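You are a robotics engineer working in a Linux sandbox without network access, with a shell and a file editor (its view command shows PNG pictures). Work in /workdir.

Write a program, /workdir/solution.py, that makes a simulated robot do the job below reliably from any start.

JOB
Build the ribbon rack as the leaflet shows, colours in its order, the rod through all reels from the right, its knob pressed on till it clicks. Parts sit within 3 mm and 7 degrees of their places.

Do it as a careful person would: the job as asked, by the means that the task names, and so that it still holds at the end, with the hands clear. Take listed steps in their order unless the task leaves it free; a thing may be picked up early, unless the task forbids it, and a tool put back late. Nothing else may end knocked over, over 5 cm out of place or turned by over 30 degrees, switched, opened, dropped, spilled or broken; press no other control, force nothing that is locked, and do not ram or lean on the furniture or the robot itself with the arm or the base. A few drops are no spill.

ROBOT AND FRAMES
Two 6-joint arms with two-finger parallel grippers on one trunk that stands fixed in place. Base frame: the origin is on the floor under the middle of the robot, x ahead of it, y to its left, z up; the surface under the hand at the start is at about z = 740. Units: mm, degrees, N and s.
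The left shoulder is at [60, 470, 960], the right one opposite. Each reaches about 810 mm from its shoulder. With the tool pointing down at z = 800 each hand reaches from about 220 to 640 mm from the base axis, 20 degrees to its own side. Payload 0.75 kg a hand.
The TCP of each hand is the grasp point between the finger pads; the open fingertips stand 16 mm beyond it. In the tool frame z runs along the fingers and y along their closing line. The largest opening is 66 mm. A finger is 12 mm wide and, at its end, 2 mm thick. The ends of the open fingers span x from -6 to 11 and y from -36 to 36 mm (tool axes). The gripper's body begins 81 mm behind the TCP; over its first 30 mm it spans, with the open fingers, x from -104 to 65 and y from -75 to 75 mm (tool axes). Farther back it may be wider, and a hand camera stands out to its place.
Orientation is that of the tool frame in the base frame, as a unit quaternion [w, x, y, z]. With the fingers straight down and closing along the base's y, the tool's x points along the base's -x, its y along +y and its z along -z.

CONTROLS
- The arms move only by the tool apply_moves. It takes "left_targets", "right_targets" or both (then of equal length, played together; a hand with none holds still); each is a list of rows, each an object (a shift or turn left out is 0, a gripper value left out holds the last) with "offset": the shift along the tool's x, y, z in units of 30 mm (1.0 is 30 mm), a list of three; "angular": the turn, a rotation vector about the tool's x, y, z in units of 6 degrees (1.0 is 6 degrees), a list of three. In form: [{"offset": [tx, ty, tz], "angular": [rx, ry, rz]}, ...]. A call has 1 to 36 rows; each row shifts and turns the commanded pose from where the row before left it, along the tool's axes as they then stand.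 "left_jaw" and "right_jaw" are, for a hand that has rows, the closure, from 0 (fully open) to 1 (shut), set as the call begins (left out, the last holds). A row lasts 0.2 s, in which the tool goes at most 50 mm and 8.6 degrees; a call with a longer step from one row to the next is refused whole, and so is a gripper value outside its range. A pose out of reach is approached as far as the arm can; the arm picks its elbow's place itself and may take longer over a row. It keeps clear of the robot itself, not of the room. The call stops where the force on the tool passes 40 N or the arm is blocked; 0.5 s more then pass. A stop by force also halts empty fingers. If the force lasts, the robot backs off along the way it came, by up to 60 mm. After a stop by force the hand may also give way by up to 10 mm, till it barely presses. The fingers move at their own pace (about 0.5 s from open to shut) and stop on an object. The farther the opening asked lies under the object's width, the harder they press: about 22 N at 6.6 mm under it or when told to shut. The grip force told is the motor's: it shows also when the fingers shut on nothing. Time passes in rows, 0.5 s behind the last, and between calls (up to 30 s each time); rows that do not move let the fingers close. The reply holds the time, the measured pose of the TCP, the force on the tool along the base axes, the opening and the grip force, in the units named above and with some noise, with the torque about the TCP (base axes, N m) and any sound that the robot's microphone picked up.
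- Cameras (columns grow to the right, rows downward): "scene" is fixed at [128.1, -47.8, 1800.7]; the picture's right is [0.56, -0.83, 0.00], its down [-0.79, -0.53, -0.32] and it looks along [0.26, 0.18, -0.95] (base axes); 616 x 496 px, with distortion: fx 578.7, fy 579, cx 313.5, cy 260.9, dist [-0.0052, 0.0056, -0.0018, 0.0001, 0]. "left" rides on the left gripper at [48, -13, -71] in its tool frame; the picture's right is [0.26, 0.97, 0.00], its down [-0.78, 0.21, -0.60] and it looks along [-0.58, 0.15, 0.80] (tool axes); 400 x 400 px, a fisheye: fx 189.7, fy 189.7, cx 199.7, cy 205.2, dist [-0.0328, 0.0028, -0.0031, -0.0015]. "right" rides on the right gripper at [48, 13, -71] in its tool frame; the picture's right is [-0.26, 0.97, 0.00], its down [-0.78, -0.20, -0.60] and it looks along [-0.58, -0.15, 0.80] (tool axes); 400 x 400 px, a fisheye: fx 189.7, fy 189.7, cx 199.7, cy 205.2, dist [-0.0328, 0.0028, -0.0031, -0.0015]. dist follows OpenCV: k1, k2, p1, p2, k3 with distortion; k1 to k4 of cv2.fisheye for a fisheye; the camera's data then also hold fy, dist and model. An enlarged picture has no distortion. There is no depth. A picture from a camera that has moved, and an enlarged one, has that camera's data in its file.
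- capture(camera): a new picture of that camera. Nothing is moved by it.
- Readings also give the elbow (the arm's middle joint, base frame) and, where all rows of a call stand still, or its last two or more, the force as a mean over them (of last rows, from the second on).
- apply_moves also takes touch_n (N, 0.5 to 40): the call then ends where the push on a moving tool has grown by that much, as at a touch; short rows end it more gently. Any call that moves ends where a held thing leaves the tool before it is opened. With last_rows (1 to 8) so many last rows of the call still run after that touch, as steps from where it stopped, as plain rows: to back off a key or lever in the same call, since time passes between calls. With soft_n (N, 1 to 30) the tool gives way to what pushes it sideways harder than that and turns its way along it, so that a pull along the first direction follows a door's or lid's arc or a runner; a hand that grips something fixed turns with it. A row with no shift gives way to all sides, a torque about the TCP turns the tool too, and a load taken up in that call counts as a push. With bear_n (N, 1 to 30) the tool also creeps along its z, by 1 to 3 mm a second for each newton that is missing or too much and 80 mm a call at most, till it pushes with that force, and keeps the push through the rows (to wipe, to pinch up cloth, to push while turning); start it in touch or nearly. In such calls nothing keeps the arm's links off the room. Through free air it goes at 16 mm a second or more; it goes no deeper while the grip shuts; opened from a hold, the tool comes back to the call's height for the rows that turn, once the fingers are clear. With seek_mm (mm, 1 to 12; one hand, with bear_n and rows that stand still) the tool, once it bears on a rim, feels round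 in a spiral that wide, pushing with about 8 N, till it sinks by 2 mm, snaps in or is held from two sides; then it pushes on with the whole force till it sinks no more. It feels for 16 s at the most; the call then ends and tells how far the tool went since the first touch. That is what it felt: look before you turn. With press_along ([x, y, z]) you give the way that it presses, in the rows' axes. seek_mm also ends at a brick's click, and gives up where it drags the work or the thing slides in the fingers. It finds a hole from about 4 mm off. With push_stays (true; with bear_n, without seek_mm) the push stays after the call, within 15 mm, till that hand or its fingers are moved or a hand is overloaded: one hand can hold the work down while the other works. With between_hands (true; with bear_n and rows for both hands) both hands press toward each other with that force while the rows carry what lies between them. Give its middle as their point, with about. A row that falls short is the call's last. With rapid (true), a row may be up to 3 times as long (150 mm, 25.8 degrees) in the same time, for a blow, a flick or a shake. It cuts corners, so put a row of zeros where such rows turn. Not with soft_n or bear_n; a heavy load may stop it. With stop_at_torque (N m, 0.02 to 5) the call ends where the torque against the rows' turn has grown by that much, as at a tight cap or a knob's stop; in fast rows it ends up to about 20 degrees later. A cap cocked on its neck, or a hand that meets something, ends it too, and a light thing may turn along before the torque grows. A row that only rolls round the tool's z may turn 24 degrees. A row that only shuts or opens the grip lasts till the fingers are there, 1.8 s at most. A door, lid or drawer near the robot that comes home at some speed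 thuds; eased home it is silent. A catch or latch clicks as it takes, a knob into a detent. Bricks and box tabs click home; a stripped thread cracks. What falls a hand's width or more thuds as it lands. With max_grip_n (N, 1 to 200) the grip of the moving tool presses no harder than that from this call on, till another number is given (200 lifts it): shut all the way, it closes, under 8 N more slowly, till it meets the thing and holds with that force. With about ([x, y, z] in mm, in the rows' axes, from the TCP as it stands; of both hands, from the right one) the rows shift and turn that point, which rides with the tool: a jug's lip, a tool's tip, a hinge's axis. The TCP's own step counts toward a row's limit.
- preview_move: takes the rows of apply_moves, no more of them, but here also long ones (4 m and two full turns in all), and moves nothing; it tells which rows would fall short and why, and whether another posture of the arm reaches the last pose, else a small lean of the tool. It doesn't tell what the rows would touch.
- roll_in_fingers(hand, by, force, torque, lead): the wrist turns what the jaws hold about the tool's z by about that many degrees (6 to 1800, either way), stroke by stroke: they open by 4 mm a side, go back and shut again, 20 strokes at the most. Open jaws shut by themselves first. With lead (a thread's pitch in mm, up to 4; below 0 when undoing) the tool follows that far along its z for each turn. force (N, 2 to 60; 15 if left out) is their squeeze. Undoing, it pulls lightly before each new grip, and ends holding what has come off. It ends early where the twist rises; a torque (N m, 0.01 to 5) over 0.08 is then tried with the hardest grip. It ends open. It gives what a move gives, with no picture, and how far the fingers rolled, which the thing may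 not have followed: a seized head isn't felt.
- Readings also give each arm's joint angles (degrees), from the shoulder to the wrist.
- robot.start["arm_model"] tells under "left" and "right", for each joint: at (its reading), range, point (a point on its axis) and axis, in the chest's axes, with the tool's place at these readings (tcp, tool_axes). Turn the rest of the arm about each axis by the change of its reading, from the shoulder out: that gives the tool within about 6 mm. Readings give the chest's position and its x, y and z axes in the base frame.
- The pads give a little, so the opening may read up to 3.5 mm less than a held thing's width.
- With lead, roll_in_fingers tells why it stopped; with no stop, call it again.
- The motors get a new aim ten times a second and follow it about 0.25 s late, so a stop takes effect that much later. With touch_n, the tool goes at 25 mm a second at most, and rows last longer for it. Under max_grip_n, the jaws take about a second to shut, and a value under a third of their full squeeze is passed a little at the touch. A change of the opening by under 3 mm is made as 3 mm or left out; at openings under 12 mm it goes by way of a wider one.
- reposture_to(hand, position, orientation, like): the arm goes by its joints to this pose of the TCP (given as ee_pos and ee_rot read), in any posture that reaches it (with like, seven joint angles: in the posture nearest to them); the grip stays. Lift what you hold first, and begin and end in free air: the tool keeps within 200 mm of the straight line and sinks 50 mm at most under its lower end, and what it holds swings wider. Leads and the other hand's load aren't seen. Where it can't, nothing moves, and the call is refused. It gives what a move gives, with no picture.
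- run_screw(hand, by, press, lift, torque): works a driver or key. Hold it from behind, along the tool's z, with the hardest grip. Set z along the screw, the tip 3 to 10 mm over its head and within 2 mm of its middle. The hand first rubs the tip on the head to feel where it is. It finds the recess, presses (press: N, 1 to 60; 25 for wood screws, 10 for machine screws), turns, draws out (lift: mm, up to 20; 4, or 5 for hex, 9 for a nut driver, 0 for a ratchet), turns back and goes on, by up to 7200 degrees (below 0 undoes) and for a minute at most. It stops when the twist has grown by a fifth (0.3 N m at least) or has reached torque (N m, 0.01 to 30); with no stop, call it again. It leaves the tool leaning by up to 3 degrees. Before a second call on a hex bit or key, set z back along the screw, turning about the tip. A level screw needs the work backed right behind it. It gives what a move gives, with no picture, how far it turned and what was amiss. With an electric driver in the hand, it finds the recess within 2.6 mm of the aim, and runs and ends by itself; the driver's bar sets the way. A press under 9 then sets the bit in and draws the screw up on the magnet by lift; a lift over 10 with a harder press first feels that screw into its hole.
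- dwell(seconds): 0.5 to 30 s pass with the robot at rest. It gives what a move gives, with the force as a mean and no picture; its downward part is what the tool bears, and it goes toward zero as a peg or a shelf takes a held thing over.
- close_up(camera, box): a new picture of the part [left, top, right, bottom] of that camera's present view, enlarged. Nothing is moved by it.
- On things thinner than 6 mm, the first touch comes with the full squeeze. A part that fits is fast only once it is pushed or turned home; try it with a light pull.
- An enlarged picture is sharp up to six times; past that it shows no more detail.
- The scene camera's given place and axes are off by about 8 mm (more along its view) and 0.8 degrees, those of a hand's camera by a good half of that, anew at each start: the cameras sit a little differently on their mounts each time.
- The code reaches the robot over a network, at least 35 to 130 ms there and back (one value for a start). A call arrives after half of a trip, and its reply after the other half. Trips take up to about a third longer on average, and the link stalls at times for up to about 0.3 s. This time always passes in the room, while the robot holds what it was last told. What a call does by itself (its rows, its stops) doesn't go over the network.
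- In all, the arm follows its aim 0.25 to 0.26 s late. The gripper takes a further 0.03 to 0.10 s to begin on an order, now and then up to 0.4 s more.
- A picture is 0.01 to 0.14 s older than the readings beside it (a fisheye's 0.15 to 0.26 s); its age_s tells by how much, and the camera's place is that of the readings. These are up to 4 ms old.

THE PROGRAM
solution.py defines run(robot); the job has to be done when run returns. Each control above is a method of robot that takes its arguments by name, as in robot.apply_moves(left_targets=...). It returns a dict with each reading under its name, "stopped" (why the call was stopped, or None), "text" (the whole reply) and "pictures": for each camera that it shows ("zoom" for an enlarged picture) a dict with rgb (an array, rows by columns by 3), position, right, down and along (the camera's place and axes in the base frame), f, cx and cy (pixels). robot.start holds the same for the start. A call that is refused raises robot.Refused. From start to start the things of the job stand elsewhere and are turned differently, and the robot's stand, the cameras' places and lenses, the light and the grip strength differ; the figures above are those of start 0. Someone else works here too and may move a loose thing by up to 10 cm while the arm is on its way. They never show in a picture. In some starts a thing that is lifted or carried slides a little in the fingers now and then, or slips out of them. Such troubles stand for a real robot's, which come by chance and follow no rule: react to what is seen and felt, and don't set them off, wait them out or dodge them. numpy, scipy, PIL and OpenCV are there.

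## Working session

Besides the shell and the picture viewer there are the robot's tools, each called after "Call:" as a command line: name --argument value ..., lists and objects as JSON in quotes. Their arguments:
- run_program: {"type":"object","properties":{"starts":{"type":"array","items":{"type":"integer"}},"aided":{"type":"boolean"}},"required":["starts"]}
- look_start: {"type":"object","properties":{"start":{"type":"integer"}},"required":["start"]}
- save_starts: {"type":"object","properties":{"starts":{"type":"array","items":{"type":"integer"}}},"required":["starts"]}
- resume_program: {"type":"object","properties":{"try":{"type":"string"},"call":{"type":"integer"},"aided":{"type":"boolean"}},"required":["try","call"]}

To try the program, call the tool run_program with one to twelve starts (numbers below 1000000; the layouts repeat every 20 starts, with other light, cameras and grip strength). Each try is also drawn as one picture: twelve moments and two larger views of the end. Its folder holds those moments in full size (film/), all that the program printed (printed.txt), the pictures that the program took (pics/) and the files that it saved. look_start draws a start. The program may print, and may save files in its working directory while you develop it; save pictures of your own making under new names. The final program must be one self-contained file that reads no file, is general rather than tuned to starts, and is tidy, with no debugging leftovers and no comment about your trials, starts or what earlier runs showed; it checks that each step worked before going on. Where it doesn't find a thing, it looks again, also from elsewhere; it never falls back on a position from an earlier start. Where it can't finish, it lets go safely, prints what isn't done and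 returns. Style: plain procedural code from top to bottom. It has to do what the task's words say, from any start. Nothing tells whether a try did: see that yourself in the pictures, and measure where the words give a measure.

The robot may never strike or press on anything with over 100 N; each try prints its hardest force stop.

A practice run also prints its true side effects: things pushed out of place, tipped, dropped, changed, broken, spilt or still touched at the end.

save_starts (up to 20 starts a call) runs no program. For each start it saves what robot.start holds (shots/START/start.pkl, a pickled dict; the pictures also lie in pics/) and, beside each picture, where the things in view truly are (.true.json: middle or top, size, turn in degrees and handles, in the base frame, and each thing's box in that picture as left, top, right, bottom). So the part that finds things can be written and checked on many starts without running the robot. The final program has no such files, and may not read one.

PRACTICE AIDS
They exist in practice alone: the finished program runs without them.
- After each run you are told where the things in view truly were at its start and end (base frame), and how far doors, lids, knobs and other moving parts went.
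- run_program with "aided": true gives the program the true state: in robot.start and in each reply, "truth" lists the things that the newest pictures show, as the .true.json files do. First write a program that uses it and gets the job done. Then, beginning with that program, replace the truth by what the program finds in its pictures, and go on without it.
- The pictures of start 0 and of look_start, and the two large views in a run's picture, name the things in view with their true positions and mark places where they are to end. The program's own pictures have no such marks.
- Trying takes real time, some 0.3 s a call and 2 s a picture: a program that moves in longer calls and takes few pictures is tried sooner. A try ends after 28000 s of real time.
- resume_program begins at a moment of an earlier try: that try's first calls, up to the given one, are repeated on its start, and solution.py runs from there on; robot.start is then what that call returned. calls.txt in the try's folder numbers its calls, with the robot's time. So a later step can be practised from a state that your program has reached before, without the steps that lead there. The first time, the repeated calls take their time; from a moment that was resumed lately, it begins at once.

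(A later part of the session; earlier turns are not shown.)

View /workdir/runs/002_start12/film.png

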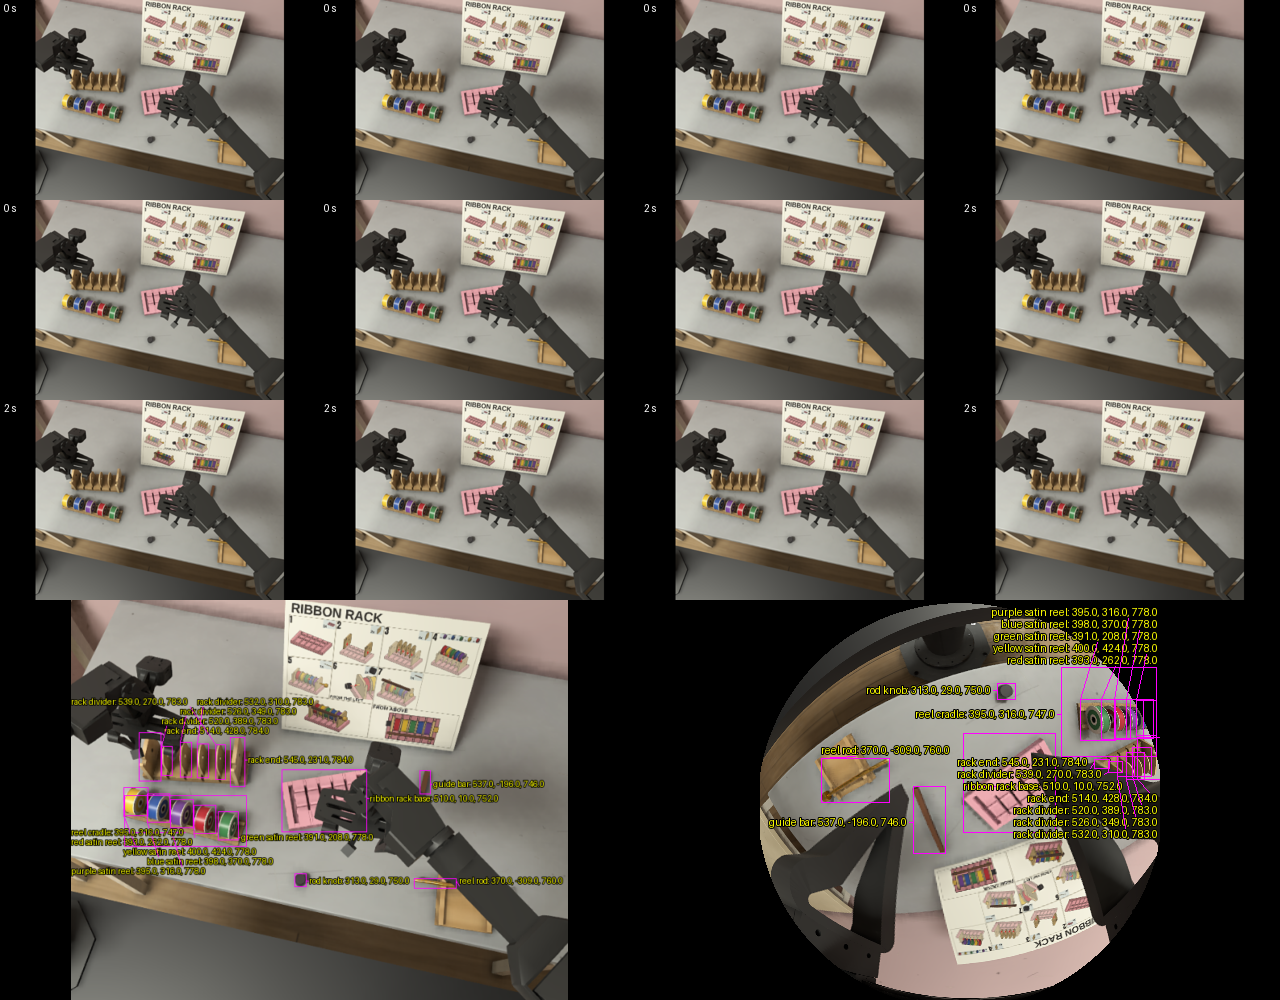

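```bash
cd /workdir && python3 -c "
from PIL import Image
W=Image.new('RGB',(616*3,500*2))
for i,k in enumerate(['leafA','leafB','stand','leafC','leafD','reels']):
    W.paste(Image.open(f'runs/002_start12/{k}.png'),((i%3)*616,(i//3)*500))
W.save('dev/v.png')
"
```

```text
(no output)
```

View /workdir/dev/v.png

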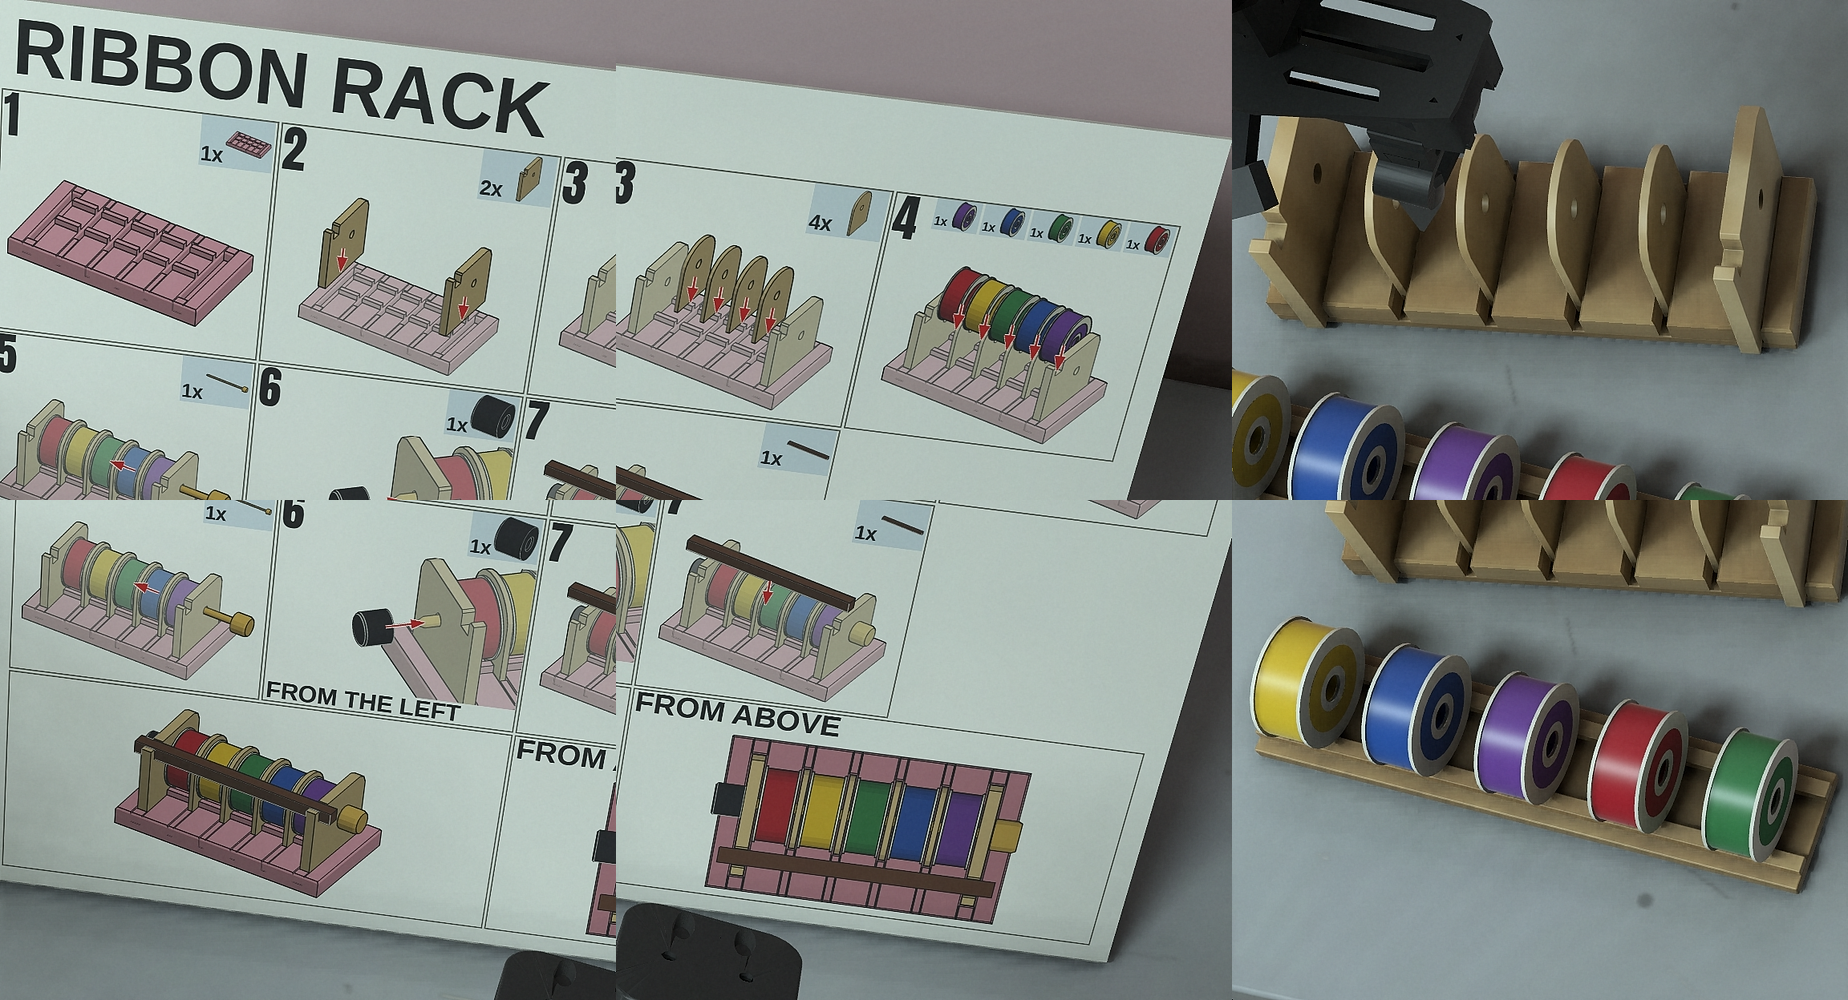

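```bash
cd /workdir && cat > solution.py <<'EOF'
import numpy as np, pickle, time
from PIL import Image
from scipy.spatial.transform import Rotation as Rot
def Q(q): return Rot.from_quat([q[1],q[2],q[3],q[0]]).as_matrix()
def run(robot):
    r=robot.start
    def show(tag,r,h='right'):
        print(tag,r['time'],r[h+'_ee_pos'],np.round(Rot.from_matrix(Q(r[h+'_ee_rot'])@np.diag([-1,1,-1])).as_rotvec(degrees=True),2),r[h+'_force'],r['stopped'],list(r.get('pictures',{}).keys()))
    show('start',r)
    t=time.time()
    r=robot.apply_moves(right_targets=[{'offset':[0,0,0]}])
    print(r['text']); print([k for k in r]); print(time.time()-t)
    for i in range(3):
        r=robot.apply_moves(right_targets=[{'offset':[0,0,0]}]); show('still',r)
    for i in range(6):
        r=robot.apply_moves(right_targets=[{'offset':[0,1/30,0]}]); show('y+1',r)
    for i in range(6):
        r=robot.apply_moves(right_targets=[{'offset':[0,-1/30,0]}]); show('y-1',r)
    for i in range(6):
        r=robot.apply_moves(right_targets=[{'offset':[0,0,-1/30]}]); show('z up1',r)
    for i in range(6):
        r=robot.apply_moves(right_targets=[{'offset':[0,0,1/30]}]); show('z dn1',r)
    for i in range(6):
        r=robot.apply_moves(right_targets=[{'offset':[-1/30,0,0]}]); show('x+1',r)
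    for i in range(6):
        r=robot.apply_moves(right_targets=[{'offset':[1/30,0,0]}]); show('x-1',r)
    r=robot.apply_moves(right_targets=[{'offset':[0,-1,0]}]*10); show('y-300',r)
    r=robot.dwell(seconds=1); show('dwell',r)
    print(r['text'])
    r=robot.apply_moves(right_targets=[{'offset':[0,0,0]}]); show('still',r)
    print(time.time()-t)
    for k,b in {'base':[255,200,405,300],'baseL':[255,205,335,290],'baseR':[325,200,405,285],'knob':[265,325,310,365]}.items():
        r=robot.close_up(camera='scene',box=b)
        p=r['pictures']['zoom']; print(k,p['f'],p['rgb'].shape,r['text'])
    print(time.time()-t)
    r=robot.capture(camera='right'); print(r['text'])
    r=robot.close_up(camera='right',box=[0,0,400,400]);p=r['pictures']['zoom'];print(r['text'],{kk:(vv if kk!='rgb' else vv.shape) for kk,vv in p.items()})
    r=robot.close_up(camera='right',box=[100,100,300,300]);p=r['pictures']['zoom'];print(r['text'],{kk:(vv if kk!='rgb' else vv.shape) for kk,vv in p.items()})
    r=robot.close_up(camera='right',box=[100,50,200,150]);p=r['pictures']['zoom'];print(r['text'],{kk:(vv if kk!='rgb' else vv.shape) for kk,vv in p.items()})
    r=robot.close_up(camera='right',box=[50,120,350,250]);p=r['pictures']['zoom'];print(r['text'],{kk:(vv if kk!='rgb' else vv.shape) for kk,vv in p.items()})
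    print(time.time()-t)
EOF
```

```text
(no output)
```

Call:
run_program --starts '[12]'

```text
start 12: the program ran to its end; ended at 38 s after 52 calls; force stops 0; side effects: none; picture: runs/003_start12/film.png
truly, at the start (base frame, mm): ribbon rack base middle [510.0, 10.0, 752.0], turned -68.0 degrees; rack end middle [514.0, 428.0, 784.0], turned -81.0 degrees; rack divider middle [520.0, 389.0, 783.0], turned -81.0 degrees; rack divider middle [526.0, 349.0, 783.0], turned -81.0 degrees; rack divider middle [532.0, 310.0, 783.0], turned -81.0 degrees; rack divider middle [539.0, 270.0, 783.0], turned -81.0 degrees; rack end middle [545.0, 231.0, 784.0], turned -81.0 degrees; red satin reel middle [393.0, 262.0, 778.0], turned 88.0 degrees; yellow satin reel middle [400.0, 424.0, 778.0], turned 87.0 degrees; green satin reel middle [391.0, 208.0, 778.0], turned 88.0 degrees; blue satin reel middle [398.0, 370.0, 778.0], turned 87.0 degrees; purple satin reel middle [395.0, 316.0, 778.0], turned 88.0 degrees; reel rod middle [370.0, -309.0, 760.0], turned 2.0 degrees; guide bar middle [537.0, -196.0, 746.0], turned -4.0 degrees; rod knob middle [313.0, 29.0, 750.0], turned 155.0 degrees; reel cradle middle [395.0, 316.0, 747.0], turned -92.0 degrees
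truly, at the end (base frame, mm): ribbon rack base middle [510.0, 10.0, 752.0], turned -68.0 degrees; rack end middle [514.0, 428.0, 784.0], turned -81.0 degrees; rack divider middle [520.0, 389.0, 783.0], turned -81.0 degrees; rack divider middle [526.0, 349.0, 783.0], turned -81.0 degrees; rack divider middle [532.0, 310.0, 783.0], turned -81.0 degrees; rack divider middle [539.0, 270.0, 783.0], turned -81.0 degrees; rack end middle [545.0, 231.0, 784.0], turned -81.0 degrees; red satin reel middle [393.0, 262.0, 778.0], turned 88.0 degrees; yellow satin reel middle [400.0, 424.0, 778.0], turned 87.0 degrees; green satin reel middle [391.0, 208.0, 778.0], turned 88.0 degrees; blue satin reel middle [398.0, 370.0, 778.0], turned 87.0 degrees; purple satin reel middle [395.0, 316.0, 778.0], turned 88.0 degrees; reel rod middle [370.0, -309.0, 760.0], turned 2.0 degrees; guide bar middle [537.0, -196.0, 746.0], turned -4.0 degrees; rod knob middle [313.0, 29.0, 750.0], turned 155.0 degrees; reel cradle middle [395.0, 316.0, 747.0], turned -92.0 degrees
0.  ] [2.5, 0.7, 1.2] None []
dwell 36.3 [344.7, -372.4, 1012.9] [-0.23  1.03  0.  ] [3.0, 1.4, 1.4] None []
time: 36.3
left_ee_pos: [440.5, 324.7, 981.3]
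left_ee_rot: [-0.006, 0.002, 1.0, 0.003]
left_force: [-0.2, 0.2, 0.1]
left_mean force: [0.0, 0.21, 0.04]
left_wrist_torque: [-0.03, -0.02, -0.01]
left_grip_width: 66.0
left_grip_force: 0.0
left_joint angles: [20.9, 11.2, 0.0, 90.7, 0.0, 79.0, 20.6]
left_elbow: [168.9, 427.8, 1243.0]
right_ee_pos: [344.7, -372.4, 1012.9]
right_ee_rot: [-0.009, 0.0, 1.0, -0.002]
right_force: [3.0, 1.4, 1.4]
right_mean force: [2.68, 0.8, 0.73]
right_wrist_torque: [-0.07, 0.09, 0.02]
right_grip_width: 66.0
right_grip_force: 0.1
right_joint angles: [18.8, -9.5, 0.0, 109.8, 0.2, 80.8, 18.7]
right_elbow: [69.1, -467.0, 1265.9]
chest position: [0.0, 0.1, 959.9]
chest axes: [[1.0, 0.0, 0.0], [0.0, 1.0, 0.0], [0.0, 0.0, 1.0]]
still 37.1 [344.6, -372.4, 1012.8] [-0.23  1.03  0.  ] [3.3, 0.8, 0.3] None []
30.48370099067688
base 2404.2 (500, 616, 3) 4.10 times; it has an f, cx and cy of its own
baseL 3451.1 (500, 616, 3) 5.89 times; it has an f, cx and cy of its own
baseR 3447.8 (500, 616, 3) 5.89 times; it has an f, cx and cy of its own
knob 7320.1 (500, 616, 3) 12.50 times; it has an f, cx and cy of its own
33.95078635215759
taken
0.49 times; it has an f, cx and cy of its own {'position': array([ 296.9, -359.6, 1084.2]), 'right': array([ 0.2546,  0.967 , -0.0072]), 'down': array([ 0.7866, -0.2028,  0.5833]), 'along': array([ 0.5626, -0.1542, -0.8122]), 'f': 93.2, 'cx': 199.8, 'cy': 199.8, 'age_s': 0.185, 'rgb': (400, 400, 3)}
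1.55 times; it has an f, cx and cy of its own {'position': array([ 296.9, -359.6, 1084.2]), 'right': array([ 0.2546,  0.967 , -0.0072]), 'down': array([ 0.7866, -0.2029,  0.5833]), 'along': array([ 0.5626, -0.1542, -0.8122]), 'f': 293.2, 'cx': 199.0, 'cy': 213.1, 'age_s': 0.176, 'rgb': (400, 400, 3)}
2.04 times; it has an f, cx and cy of its own {'position': array([ 296.9, -359.6, 1084.2]), 'right': array([ 0.2546,  0.967 , -0.0071]), 'down': array([ 0.7865, -0.2029,  0.5833]), 'along': array([ 0.5626, -0.1542, -0.8122]), 'f': 387.1, 'cx': 365.2, 'cy': 516.0, 'age_s': 0.18, 'rgb': (400, 400, 3)}
0.89 times; it has an f, cx and cy of its own {'position': array([ 296.9, -359.6, 1084.2]), 'right': array([ 0.2546,  0.967 , -0.0071]), 'down': array([ 0.7865, -0.2029,  0.5833]), 'along': array([ 0.5626, -0.1542, -0.8122]), 'f': 169.1, 'cx': 199.1, 'cy': 229.4, 'age_s': 0.17, 'rgb': (400, 400, 3)}
37.325557708740234
```

```bash
cd /workdir && cat runs/003_start12/printed.txt; ls runs/003_start12/pics | head -50
```

```text
start 0.0 [344.9, -72.4, 1011.8] [-0.8   0.46  0.11] [-0.6, 0.2, -0.6] None ['scene', 'right', 'left']
time: 0.8
left_ee_pos: [440.1, 324.8, 981.1]
left_ee_rot: [-0.007, 0.002, 1.0, 0.003]
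left_force: [-0.4, 0.3, -0.1]
left_mean force: [-0.47, -0.21, -0.44]
left_wrist_torque: [-0.01, 0.0, 0.0]
left_grip_width: 66.0
left_grip_force: 0.0
left_joint angles: [20.9, 11.1, 0.0, 90.8, 0.0, 79.0, 20.6]
left_elbow: [169.2, 428.9, 1242.9]
right_ee_pos: [344.9, -72.4, 1011.8]
right_ee_rot: [-0.004, -0.001, 1.0, -0.007]
right_force: [0.2, -0.2, 0.3]
right_mean force: [0.49, 0.42, 0.36]
right_wrist_torque: [-0.09, 0.03, -0.01]
right_grip_width: 66.0
right_grip_force: 0.0
right_joint angles: [54.4, 27.8, 0.0, 59.5, 0.0, 93.6, 54.2]
right_elbow: [172.0, -313.2, 1198.1]
right joints allow a turn about the tool's z of: [120.0, -230.0]
chest position: [0.0, 0.1, 959.9]
chest axes: [[1.0, 0.0, 0.0], [0.0, 1.0, 0.0], [0.0, 0.0, 1.0]]
['stopped', 'text', 'time', 'left_ee_pos', 'left_ee_rot', 'left_force', 'left_mean force', 'left_wrist_torque', 'left_grip_width', 'left_grip_force', 'left_joint angles', 'left_elbow', 'right_ee_pos', 'right_ee_rot', 'right_force', 'right_mean force', 'right_wrist_torque', 'right_grip_width', 'right_grip_force', 'right_joint angles', 'right_elbow', "right joints allow a turn about the tool's z of", 'chest position', 'chest axes', 'pictures']
0.6537086963653564
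still 1.6 [344.9, -72.4, 1011.8] [-0.8   0.46  0.11] [-0.5, 1.2, 0.9] None []
still 2.4 [344.9, -72.4, 1011.7] [-0.8   0.46  0.11] [-0.2, 0.9, 0.4] None []
still 3.2 [344.9, -72.4, 1011.7] [-0.8   0.46  0.11] [-0.3, 0.4, 1.1] None []
y+1 4.0 [344.9, -72.3, 1011.7] [-0.8   0.46  0.11] [-0.5, -1.1, -0.2] None []
y+1 4.8 [345.0, -72.3, 1011.8] [-0.8   0.46  0.11] [-2.3, -3.1, -1.6] None []
y+1 5.6 [345.6, -71.9, 1013.2] [-0.57  0.34  0.11] [-3.0, -3.8, -2.4] None []
y+1 6.4 [345.6, -70.8, 1014.3] [-0.34  0.23  0.11] [-2.9, -3.6, -1.4] None []
y+1 7.2 [345.6, -68.9, 1014.2] [-0.34  0.23  0.11] [-2.6, -4.0, -1.6] None []
y+1 8.0 [345.6, -68.8, 1014.2] [-0.34  0.23  0.11] [-2.7, -3.7, -2.2] None []
y-1 8.8 [345.6, -68.7, 1014.2] [-0.34  0.23  0.11] [-2.4, -4.3, -1.8] None []
y-1 9.6 [345.6, -68.7, 1014.2] [-0.34  0.23  0.11] [0.6, 0.7, -0.2] None []
y-1 10.3 [345.5, -68.9, 1013.9] [-0.46  0.23  0.11] [1.4, 1.8, 1.1] None []
y-1 11.2 [344.6, -69.6, 1011.7] [-0.69  0.46  0.11] [0.7, 1.7, 0.1] None []
y-1 12.1 [344.3, -70.4, 1009.9] [-0.92  0.57  0.11] [1.5, 1.5, 0.0] None []
y-1 12.9 [344.6, -70.9, 1009.5] [-1.03  0.57  0.11] [2.4, 3.4, 1.4] None []
z up1 13.7 [344.6, -70.9, 1009.5] [-1.03  0.57  0.11] [-0.3, 0.2, -0.5] None []
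z up1 14.5 [344.4, -71.1, 1009.7] [-1.03  0.69  0.11] [-0.3, -1.1, -0.4] None []
z up1 15.3 [344.2, -71.5, 1010.0] [-1.03  0.69  0.11] [-0.6, -1.1, -1.4] None []
z up1 16.1 [344.8, -71.4, 1012.0] [-1.03  0.69  0.11] [-1.2, -1.7, -1.8] None []
z up1 16.9 [344.9, -71.4, 1012.2] [-1.03  0.69  0.11] [-1.1, -0.2, -1.5] None []
z up1 17.7 [344.5, -71.6, 1013.3] [-1.15  0.69  0.11] [-1.1, -1.4, -0.9] None []
z dn1 18.5 [344.5, -71.6, 1013.4] [-1.03  0.69  0.11] [0.1, 1.9, -0.3] None []
z dn1 19.3 [344.6, -71.7, 1013.5] [-1.03  0.69  0.11] [1.4, 2.0, 0.1] None []
z dn1 20.1 [344.9, -71.3, 1013.5] [-0.92  0.57  0.11] [1.5, 3.4, 1.4] None []
z dn1 20.9 [344.6, -71.9, 1010.7] [-1.03  0.69  0.11] [2.7, 3.2, 1.3] None []
z dn1 21.7 [344.9, -71.6, 1010.3] [-1.03  0.57  0.11] [2.1, 2.6, 1.2] None []
z dn1 22.4 [344.5, -72.2, 1007.9] [-1.15  0.8   0.11] [2.6, 3.5, 2.3] None []
x+1 23.2 [344.8, -72.4, 1008.0] [-1.15  0.8   0.11] [1.2, 1.7, -0.6] None []
x+1 24.0 [345.5, -73.0, 1008.2] [-1.15  0.8   0.11] [-1.4, -1.4, -0.5] None []
x+1 24.8 [346.4, -72.4, 1009.5] [-0.92  0.57  0.11] [-1.4, -3.3, -1.0] None []
x+1 25.6 [347.2, -72.9, 1009.7] [-0.92  0.57  0.11] [-1.8, -1.8, -1.1] None []
x+1 26.4 [347.8, -72.3, 1011.5] [-0.57  0.46  0.11] [-2.6, -2.5, -1.7] None []
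x+1 27.2 [349.2, -72.3, 1013.0] [-0.46  0.23  0.11] [-2.3, -3.5, -2.6] None []
x-1 28.0 [349.3, -72.4, 1013.0] [-0.46  0.23  0.11] [-1.9, -1.7, -1.5] None []
x-1 28.8 [349.3, -72.4, 1013.0] [-0.46  0.23  0.11] [0.2, -0.2, 0.1] None []
x-1 29.6 [349.3, -72.5, 1012.9] [-0.46  0.23  0.11] [2.0, 2.2, 0.3] None []
x-1 30.4 [349.2, -72.5, 1012.8] [-0.57  0.46  0.11] [1.8, 1.5, 0.0] None []
x-1 31.2 [347.8, -73.0, 1010.5] [-0.8   0.57  0.11] [2.3, 2.5, 2.0] None []
x-1 32.0 [346.6, -72.7, 1009.4] [-0.92  0.57  0.11] [1.5, 2.4, 1.4] None []
y-300 34.7 [345.1, -372.3, 1013.2] [-0.23  1.03  0.  ] [2.5, 0.7, 1.2] None []
dwell 36.3 [344.7, -372.4, 1012.9] [-0.23  1.03  0.  ] [3.0, 1.4, 1.4] None []
time: 36.3
left_ee_pos: [440.5, 324.7, 981.3]
left_ee_rot: [-0.006, 0.002, 1.0, 0.003]
left_force: [-0.2, 0.2, 0.1]
left_mean force: [0.0, 0.21, 0.04]
left_wrist_torque: [-0.03, -0.02, -0.01]
left_grip_width: 66.0
left_grip_force: 0.0
left_joint angles: [20.9, 11.2, 0.0, 90.7, 0.0, 79.0, 20.6]
left_elbow: [168.9, 427.8, 1243.0]
right_ee_pos: [344.7, -372.4, 1012.9]
right_ee_rot: [-0.009, 0.0, 1.0, -0.002]
right_force: [3.0, 1.4, 1.4]
right_mean force: [2.68, 0.8, 0.73]
right_wrist_torque: [-0.07, 0.09, 0.02]
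right_grip_width: 66.0
right_grip_force: 0.1
right_joint angles: [18.8, -9.5, 0.0, 109.8, 0.2, 80.8, 18.7]
right_elbow: [69.1, -467.0, 1265.9]
chest position: [0.0, 0.1, 959.9]
chest axes: [[1.0, 0.0, 0.0], [0.0, 1.0, 0.0], [0.0, 0.0, 1.0]]
still 37.1 [344.6, -372.4, 1012.8] [-0.23  1.03  0.  ] [3.3, 0.8, 0.3] None []
30.48370099067688
base 2404.2 (500, 616, 3) 4.10 times; it has an f, cx and cy of its own
baseL 3451.1 (500, 616, 3) 5.89 times; it has an f, cx and cy of its own
baseR 3447.8 (500, 616, 3) 5.89 times; it has an f, cx and cy of its own
knob 7320.1 (500, 616, 3) 12.50 times; it has an f, cx and cy of its own
33.95078635215759
taken
0.49 times; it has an f, cx and cy of its own {'position': array([ 296.9, -359.6, 1084.2]), 'right': array([ 0.2546,  0.967 , -0.0072]), 'down': array([ 0.7866, -0.2028,  0.5833]), 'along': array([ 0.5626, -0.1542, -0.8122]), 'f': 93.2, 'cx': 199.8, 'cy': 199.8, 'age_s': 0.185, 'rgb': (400, 400, 3)}
1.55 times; it has an f, cx and cy of its own {'position': array([ 296.9, -359.6, 1084.2]), 'right': array([ 0.2546,  0.967 , -0.0072]), 'down': array([ 0.7866, -0.2029,  0.5833]), 'along': array([ 0.5626, -0.1542, -0.8122]), 'f': 293.2, 'cx': 199.0, 'cy': 213.1, 'age_s': 0.176, 'rgb': (400, 400, 3)}
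2.04 times; it has an f, cx and cy of its own {'position': array([ 296.9, -359.6, 1084.2]), 'right': array([ 0.2546,  0.967 , -0.0071]), 'down': array([ 0.7865, -0.2029,  0.5833]), 'along': array([ 0.5626, -0.1542, -0.8122]), 'f': 387.1, 'cx': 365.2, 'cy': 516.0, 'age_s': 0.18, 'rgb': (400, 400, 3)}
0.89 times; it has an f, cx and cy of its own {'position': array([ 296.9, -359.6, 1084.2]), 'right': array([ 0.2546,  0.967 , -0.0071]), 'down': array([ 0.7865, -0.2029,  0.5833]), 'along': array([ 0.5626, -0.1542, -0.8122]), 'f': 169.1, 'cx': 199.1, 'cy': 229.4, 'age_s': 0.17, 'rgb': (400, 400, 3)}
37.325557708740234
000_left.json
000_left.png
000_right.json
000_right.png
000_scene.json
000_scene.png
050_zoom.json
050_zoom.png
051_zoom.json
051_zoom.png
052_zoom.json
052_zoom.png
053_zoom.json
053_zoom.png
054_right.json
054_right.png
055_zoom.json
055_zoom.png
056_zoom.json
056_zoom.png
057_zoom.json
057_zoom.png
058_zoom.json
058_zoom.png
```

```bash
cd /workdir && cat > dev/mont.py <<'EOF'
import sys
from PIL import Image
def mont(files,cols,out='/workdir/dev/v.png',scale=1.0):
    ims=[Image.open(f).convert('RGB') if isinstance(f,str) else Image.fromarray(f) for f in files]
    ims=[i.resize((int(i.width*scale),int(i.height*scale)),Image.LANCZOS) if scale!=1 else i for i in ims]
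    w=max(i.width for i in ims);h=max(i.height for i in ims)
    rows=(len(ims)+cols-1)//cols
    W=Image.new('RGB',(w*cols,h*rows))
    for k,i in enumerate(ims): W.paste(i,((k%cols)*w,(k//cols)*h))
    W.save(out)
if __name__=='__main__':
    mont(sys.argv[3:],int(sys.argv[1]),scale=float(sys.argv[2]))
EOF
python3 dev/mont.py 3 1 runs/003_start12/pics/05[0123]_zoom.png runs/003_start12/pics/054_right.png runs/003_start12/pics/056_zoom.png
```

```text
(no output)
```

View /workdir/dev/v.png

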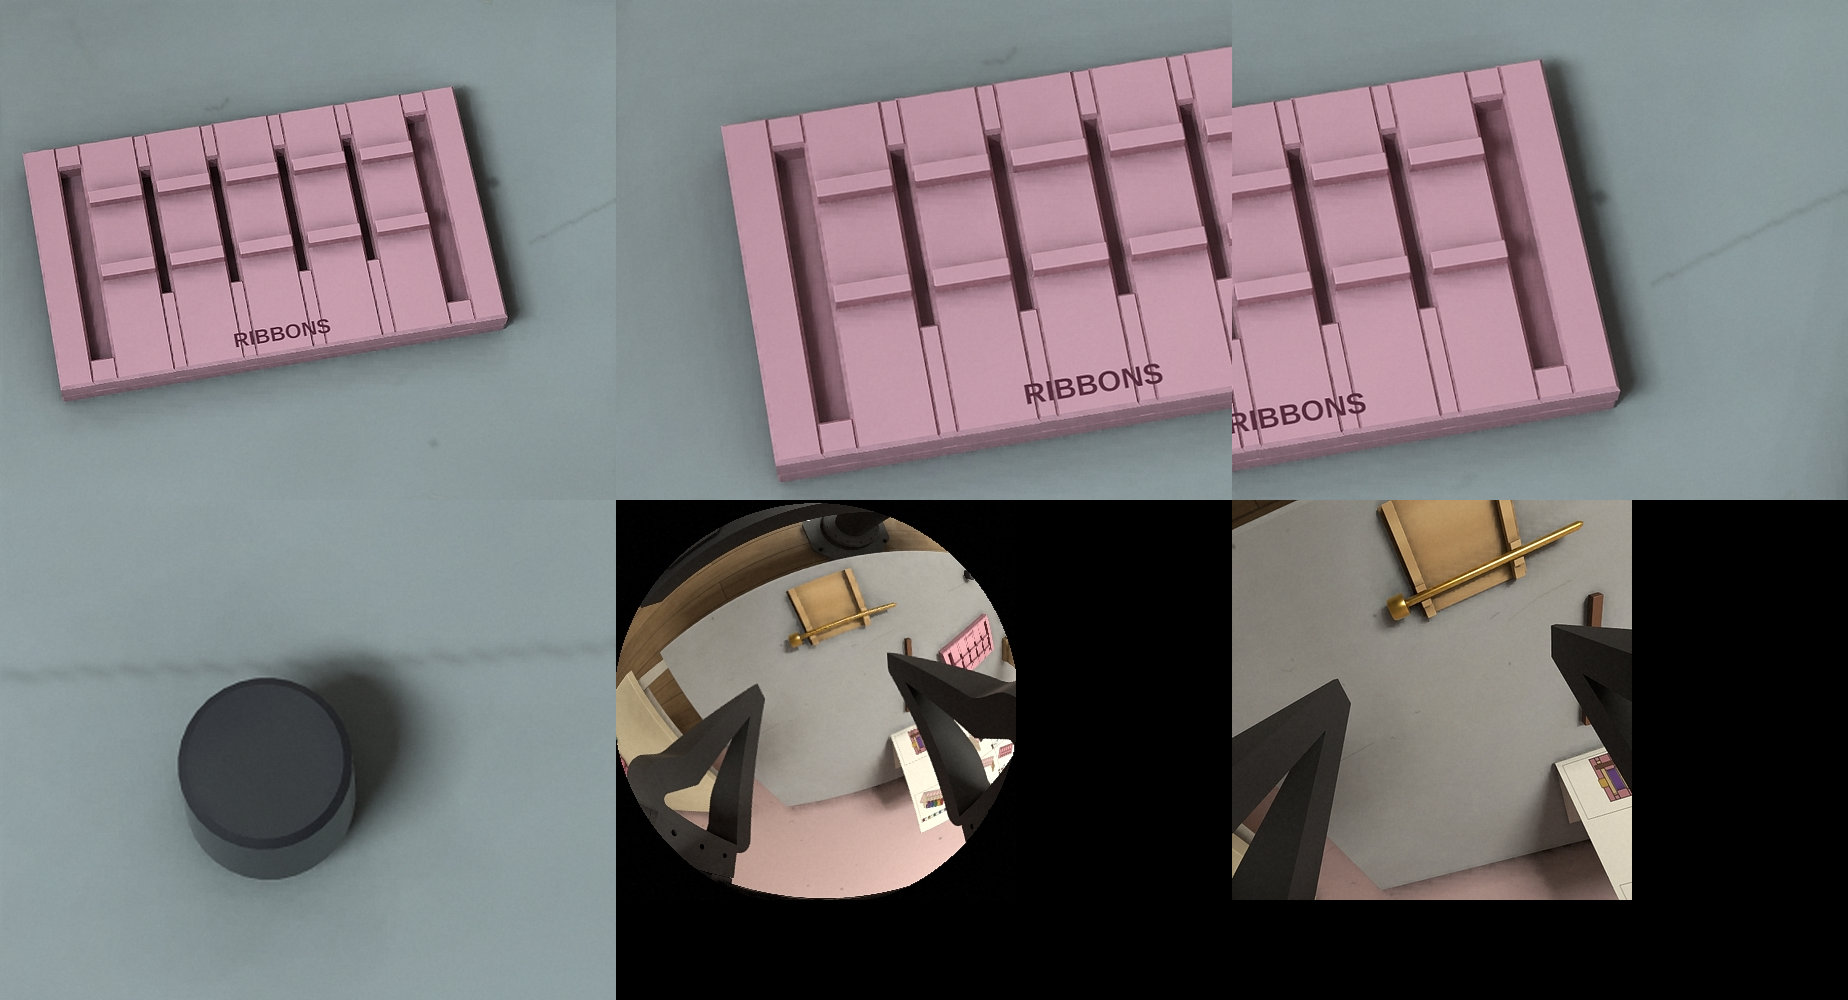

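```bash
cd /workdir && cat > dev/layouts.py <<'EOF'
import json,numpy as np,cv2
def things(n):
    T={}
    for c in ['scene','left','right']:
        for t in json.load(open(f'/workdir/shots/{n}/pics/000_{c}.true.json'))['things']:
            T.setdefault((t['name'],tuple(t['centre'])),t)
    return list(T.values())
if __name__=='__main__':
    S=0.33
    W=np.full((4*250,5*400,3),255,np.uint8)
    names=set()
    for n in range(20):
        im=np.full((250,400,3),255,np.uint8)
        P=lambda x,y:(int(200-y*S),int(250-x*S))
        for s in (470,-470): cv2.circle(im,P(60,s),int(595*S),(200,200,200),1)
        for t in things(n):
            names.add((t['name'],tuple(t['size'])))
            a=np.radians(t['yaw']);sx,sy,sz=t['size']
            if 'reel' in t['name'] and 'satin' in t['name']: sx,sy=24,58
            if t['name']=='reel rod': sx,sy=10,202
            u=np.array([np.cos(a),np.sin(a)]);v=np.array([-u[1],u[0]])
            c=np.array(t['centre'][:2])
            pts=np.array([P(*(c+i*u*sx/2+j*v*sy/2)) for i,j in[(-1,-1),(1,-1),(1,1),(-1,1)]])
            col={'ribbon rack base':(180,100,255),'reel rod':(0,160,220),'guide bar':(0,0,120),'rod knob':(0,0,0)}.get(t['name'],(50,120,50))
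            cv2.polylines(im,[pts],True,col,1,cv2.LINE_AA)
            if t['name']=='ribbon rack base': cv2.circle(im,P(*(c-v*45)),3,col,-1)
        cv2.putText(im,str(n),(5,20),0,0.6,(0,0,0));cv2.rectangle(im,(0,0),(399,249),(0,0,0))
        W[n//5*250:n//5*250+250,n%5*400:n%5*400+400]=im
    cv2.imwrite('/workdir/dev/v.png',W);print(names)
EOF
python3 dev/layouts.py
```

```text
{('yellow satin reel', (58.0, 58.0, 24.0)), ('ribbon rack base', (200.0, 116.0, 24.0)), ('blue satin reel', (58.0, 58.0, 24.0)), ('red satin reel', (58.0, 58.0, 24.0)), ('reel rod', (24.0, 24.0, 202.0)), ('guide bar', (190.0, 12.0, 12.0)), ('reel cradle', (270.0, 60.0, 14.0)), ('slotted stand', (240.0, 80.0, 20.0)), ('rack end', (9.0, 92.0, 76.0)), ('rack divider', (4.0, 60.0, 73.0)), ('purple satin reel', (58.0, 58.0, 24.0)), ('rod knob', (24.0, 24.0, 20.0)), ('green satin reel', (58.0, 58.0, 24.0)), ('rod rest', (120.0, 110.0, 22.0))}
```

View /workdir/dev/v.png

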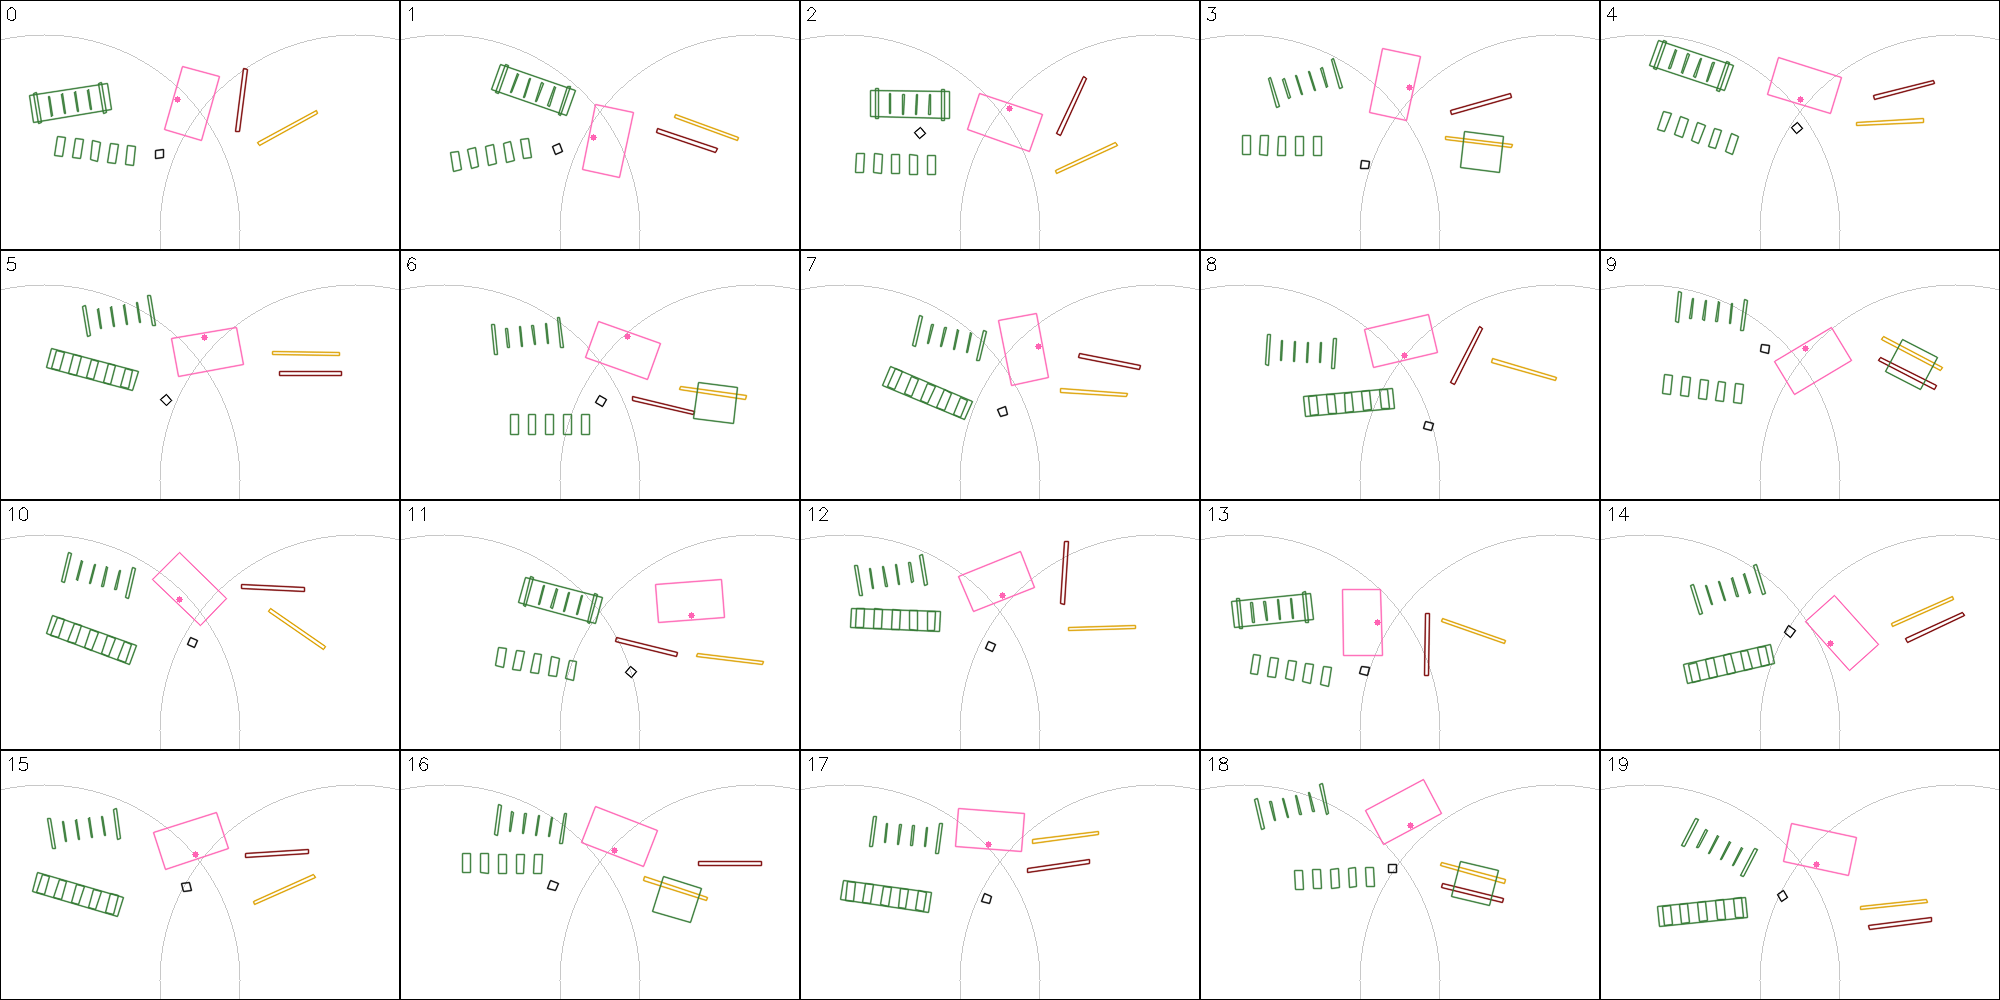

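```bash
cd /workdir && mkdir -p dev/src && cat > dev/src/geo.py <<'EOF'
import numpy as np
import cv2

SIDE = {"left": 1.0, "right": -1.0}
UPPER_ARM = np.array([59.6, 0.0, 300.0])
FOREARM = 300.0
HAND = 199.7
JOINT_RANGE = np.radians([[-175, 175], [-104, 70], [2, 178], [-175, 175], [-105, 126], [-175, 175]])
EX, EY, EZ = np.eye(3)


def unit(v):
    v = np.asarray(v, float)
    return v / np.linalg.norm(v)


def rot(v):
    """Rotation matrix of a rotation vector (radians)."""
    return cv2.Rodrigues(np.asarray(v, float))[0]


def rotvec(R):
    angle = np.arccos(np.clip((np.trace(R) - 1) / 2, -1, 1))
    if angle > 3.0:
        return cv2.Rodrigues(np.ascontiguousarray(R))[0].ravel()
    v = np.array([R[2, 1] - R[1, 2], R[0, 2] - R[2, 0], R[1, 0] - R[0, 1]]) / 2
    return v if angle < 1e-6 else v * angle / np.sin(angle)


def pose(p=(0, 0, 0), R=None):
    T = np.eye(4)
    T[:3, 3] = p
    if R is not None:
        T[:3, :3] = R
    return T


def turn(axis, degrees):
    return pose(R=rot(np.asarray(axis, float) * np.radians(degrees)))


def shift(x=0.0, y=0.0, z=0.0):
    return pose((x, y, z))


def inv(T):
    return pose(-T[:3, :3].T @ T[:3, 3], T[:3, :3].T)


def apply(T, points):
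    return np.asarray(points, float) @ T[:3, :3].T + T[:3, 3]


def small(d):
    """Pose of six numbers: a shift (mm) and a rotation vector (radians)."""
    return pose(d[:3], rot(d[3:]))


def six(T):
    return np.concatenate([T[:3, 3], rotvec(T[:3, :3])])


def yaw_of(T):
    return np.degrees(np.arctan2(T[1, 0], T[0, 0]))


def wrap(degrees):
    return (degrees + 180) % 360 - 180


def from_quat(q):
    w, x, y, z = unit(q)
    return np.array([[1 - 2 * (y * y + z * z), 2 * (x * y - w * z), 2 * (x * z + w * y)],
                     [2 * (x * y + w * z), 1 - 2 * (x * x + z * z), 2 * (y * z - w * x)],
                     [2 * (x * z - w * y), 2 * (y * z + w * x), 1 - 2 * (x * x + y * y)]])


def to_quat(R):
    v = rotvec(R)
    angle = np.linalg.norm(v)
    return [float(np.cos(angle / 2))] + [float(c) for c in v / max(angle, 1e-9) * np.sin(angle / 2)]


def about_y(a):
    return np.array([[np.cos(a), 0, np.sin(a)], [0, 1, 0], [-np.sin(a), 0, np.cos(a)]])


def about_z(a):
    return np.array([[np.cos(a), -np.sin(a), 0], [np.sin(a), np.cos(a), 0], [0, 0, 1]])


def chain(hand, q):
    """Tool pose at the joint angles q, with a point on each joint's axis and the axes."""
    shoulder = np.array([60.0, 470.0 * SIDE[hand], 960.0])
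    R1 = about_z(q[0]) @ about_y(q[1])
    elbow = shoulder + R1 @ UPPER_ARM
    R2 = R1 @ about_y(q[2])
    wrist = elbow + R2[:, 2] * FOREARM
    R4 = R2 @ about_z(q[3]) @ about_y(q[4])
    R5 = R4 @ about_z(q[5])
    points = np.array([shoulder, shoulder, elbow, wrist, wrist, wrist])
    axes = np.array([EZ, R1[:, 1], R1[:, 1], R2[:, 2], R4[:, 1], R4[:, 2]])
    return pose(wrist + R5[:, 2] * HAND, R5), points, axes


def joints_for(hand, T):
    """Joint angles (elbow up, wrist bent down) for a tool pose, and the reach left over in mm."""
    w = T[:3, 3] - T[:3, 2] * HAND - np.array([60.0, 470.0 * SIDE[hand], 960.0])
    upper = np.linalg.norm(UPPER_ARM)
    crook = np.arctan2(UPPER_ARM[0], UPPER_ARM[2])
    d = np.linalg.norm(w)
    bend = np.arccos(np.clip((d * d - upper ** 2 - FOREARM ** 2) / (2 * upper * FOREARM), -1, 1))
    lean = np.arctan2(np.hypot(w[0], w[1]), w[2]) - np.arctan2(FOREARM * np.sin(bend), upper + FOREARM * np.cos(bend))
    q = [np.arctan2(w[1], w[0]), lean - crook, bend + crook]
    W = (about_z(q[0]) @ about_y(q[1] + q[2])).T @ T[:3, :3]
    q += [np.arctan2(W[1, 2], W[0, 2]), np.arccos(np.clip(W[2, 2], -1, 1)), np.arctan2(W[2, 1], -W[2, 0])]
    return np.array(q), upper + FOREARM - d
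EOF
cat > dev/t.py <<'EOF'
import sys; sys.path.insert(0,'dev/src')
from geo import *
import pickle
for n in range(6):
    s=pickle.load(open(f'shots/{n}/start.pkl','rb'))
    for h in SIDE:
        T=pose(s[h+'_ee_pos'],from_quat(s[h+'_ee_rot']))
        q,m=joints_for(h,T)
        at=np.array(s['arm_model'][h]['at'])[[0,1,3,4,5,6]]*[-SIDE[h],1,1,-SIDE[h],1,-SIDE[h]]
        F=chain(h,np.radians(at))[0]
        p=s['pictures'][h]
        C=pose(p['position'],np.array([p['right'],p['down'],p['along']]).T)
        print(h,np.round(np.degrees(q)-at,2),np.round(six(inv(T)@F)*[1,1,1,57.3,57.3,57.3],2), np.round(six(inv(F)@C)*[1,1,1,57.3,57.3,57.3],2),p['f'],p['cx'],p['cy'])
EOF
python3 dev/t.py
```

```text
left [ 0.   -0.02  0.01 -0.02 -0.01  0.01] [-0.04  0.03  0.07 -0.02  0.01 -0.  ] [ 46.98 -12.37 -70.88 -31.2  -23.98  72.3 ] 189.7 199.7 205.2
right [ 0.03 -0.06  0.1  -0.06 -0.12  0.08] [ 0.   -0.08  0.05  0.03  0.09 -0.05] [ 47.21  12.98 -70.59 -25.74 -33.41 100.75] 189.7 199.7 205.2
left [-0.04  0.06 -0.07  0.11  0.02 -0.12] [ 0.25  0.14 -0.07  0.08  0.07  0.06] [ 48.85 -13.08 -70.7  -31.26 -23.96  72.35] 189.7 199.7 205.2
right [ 0.02 -0.07  0.14 -0.07 -0.16  0.1 ] [ 0.08  0.07 -0.16  0.03  0.11 -0.08] [ 48.76  12.59 -70.82 -25.76 -33.36 100.8 ] 189.7 199.7 205.2
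left [-0.04  0.03  0.01  0.08 -0.02 -0.1 ] [ 0.09  0.05 -0.26  0.08  0.03  0.06] [ 48.33 -11.82 -71.22 -31.1  -24.07  72.33] 189.7 199.7 205.2
right [ 0.05 -0.11  0.18 -0.1  -0.16  0.05] [-0.08  0.01 -0.    0.03  0.13 -0.03] [ 48.04  13.37 -70.81 -25.66 -33.51 100.77] 189.7 199.7 205.2
left [-0.02  0.02 -0.03  0.01 -0.01 -0.08] [ 0.09  0.16  0.06 -0.01  0.03  0.07] [ 49.16 -12.8  -71.08 -31.18 -24.02  72.39] 189.7 199.7 205.2
right [ 0.02 -0.04  0.06 -0.09 -0.02  0.06] [-0.01  0.19  0.03 -0.05  0.07 -0.03] [ 48.85  12.7  -70.66 -25.68 -33.43 100.83] 189.7 199.7 205.2
left [-0.    0.06 -0.04 -0.03 -0.04 -0.04] [ 0.3   0.19 -0.24 -0.03  0.02  0.04] [ 48.22 -13.95 -70.97 -31.32 -23.9   72.37] 189.7 199.7 205.2
right [ 0.05 -0.04  0.06 -0.16 -0.02  0.09] [ 0.03  0.15 -0.   -0.07  0.13 -0.08] [ 47.58  11.64 -69.21 -25.82 -33.3  100.83] 189.7 199.7 205.2
left [-0.02 -0.08  0.11  0.05 -0.14 -0.07] [-0.02 -0.01  0.02 -0.04  0.12  0.05] [ 48.54 -13.37 -70.99 -31.35 -24.07  72.4 ] 189.7 199.7 205.2
right [-0.01 -0.09  0.13 -0.01 -0.1   0.  ] [ 0.    0.25 -0.05  0.04  0.04 -0.01] [ 48.69  12.66 -70.59 -25.9  -33.42 100.9 ] 189.7 199.7 205.2
```

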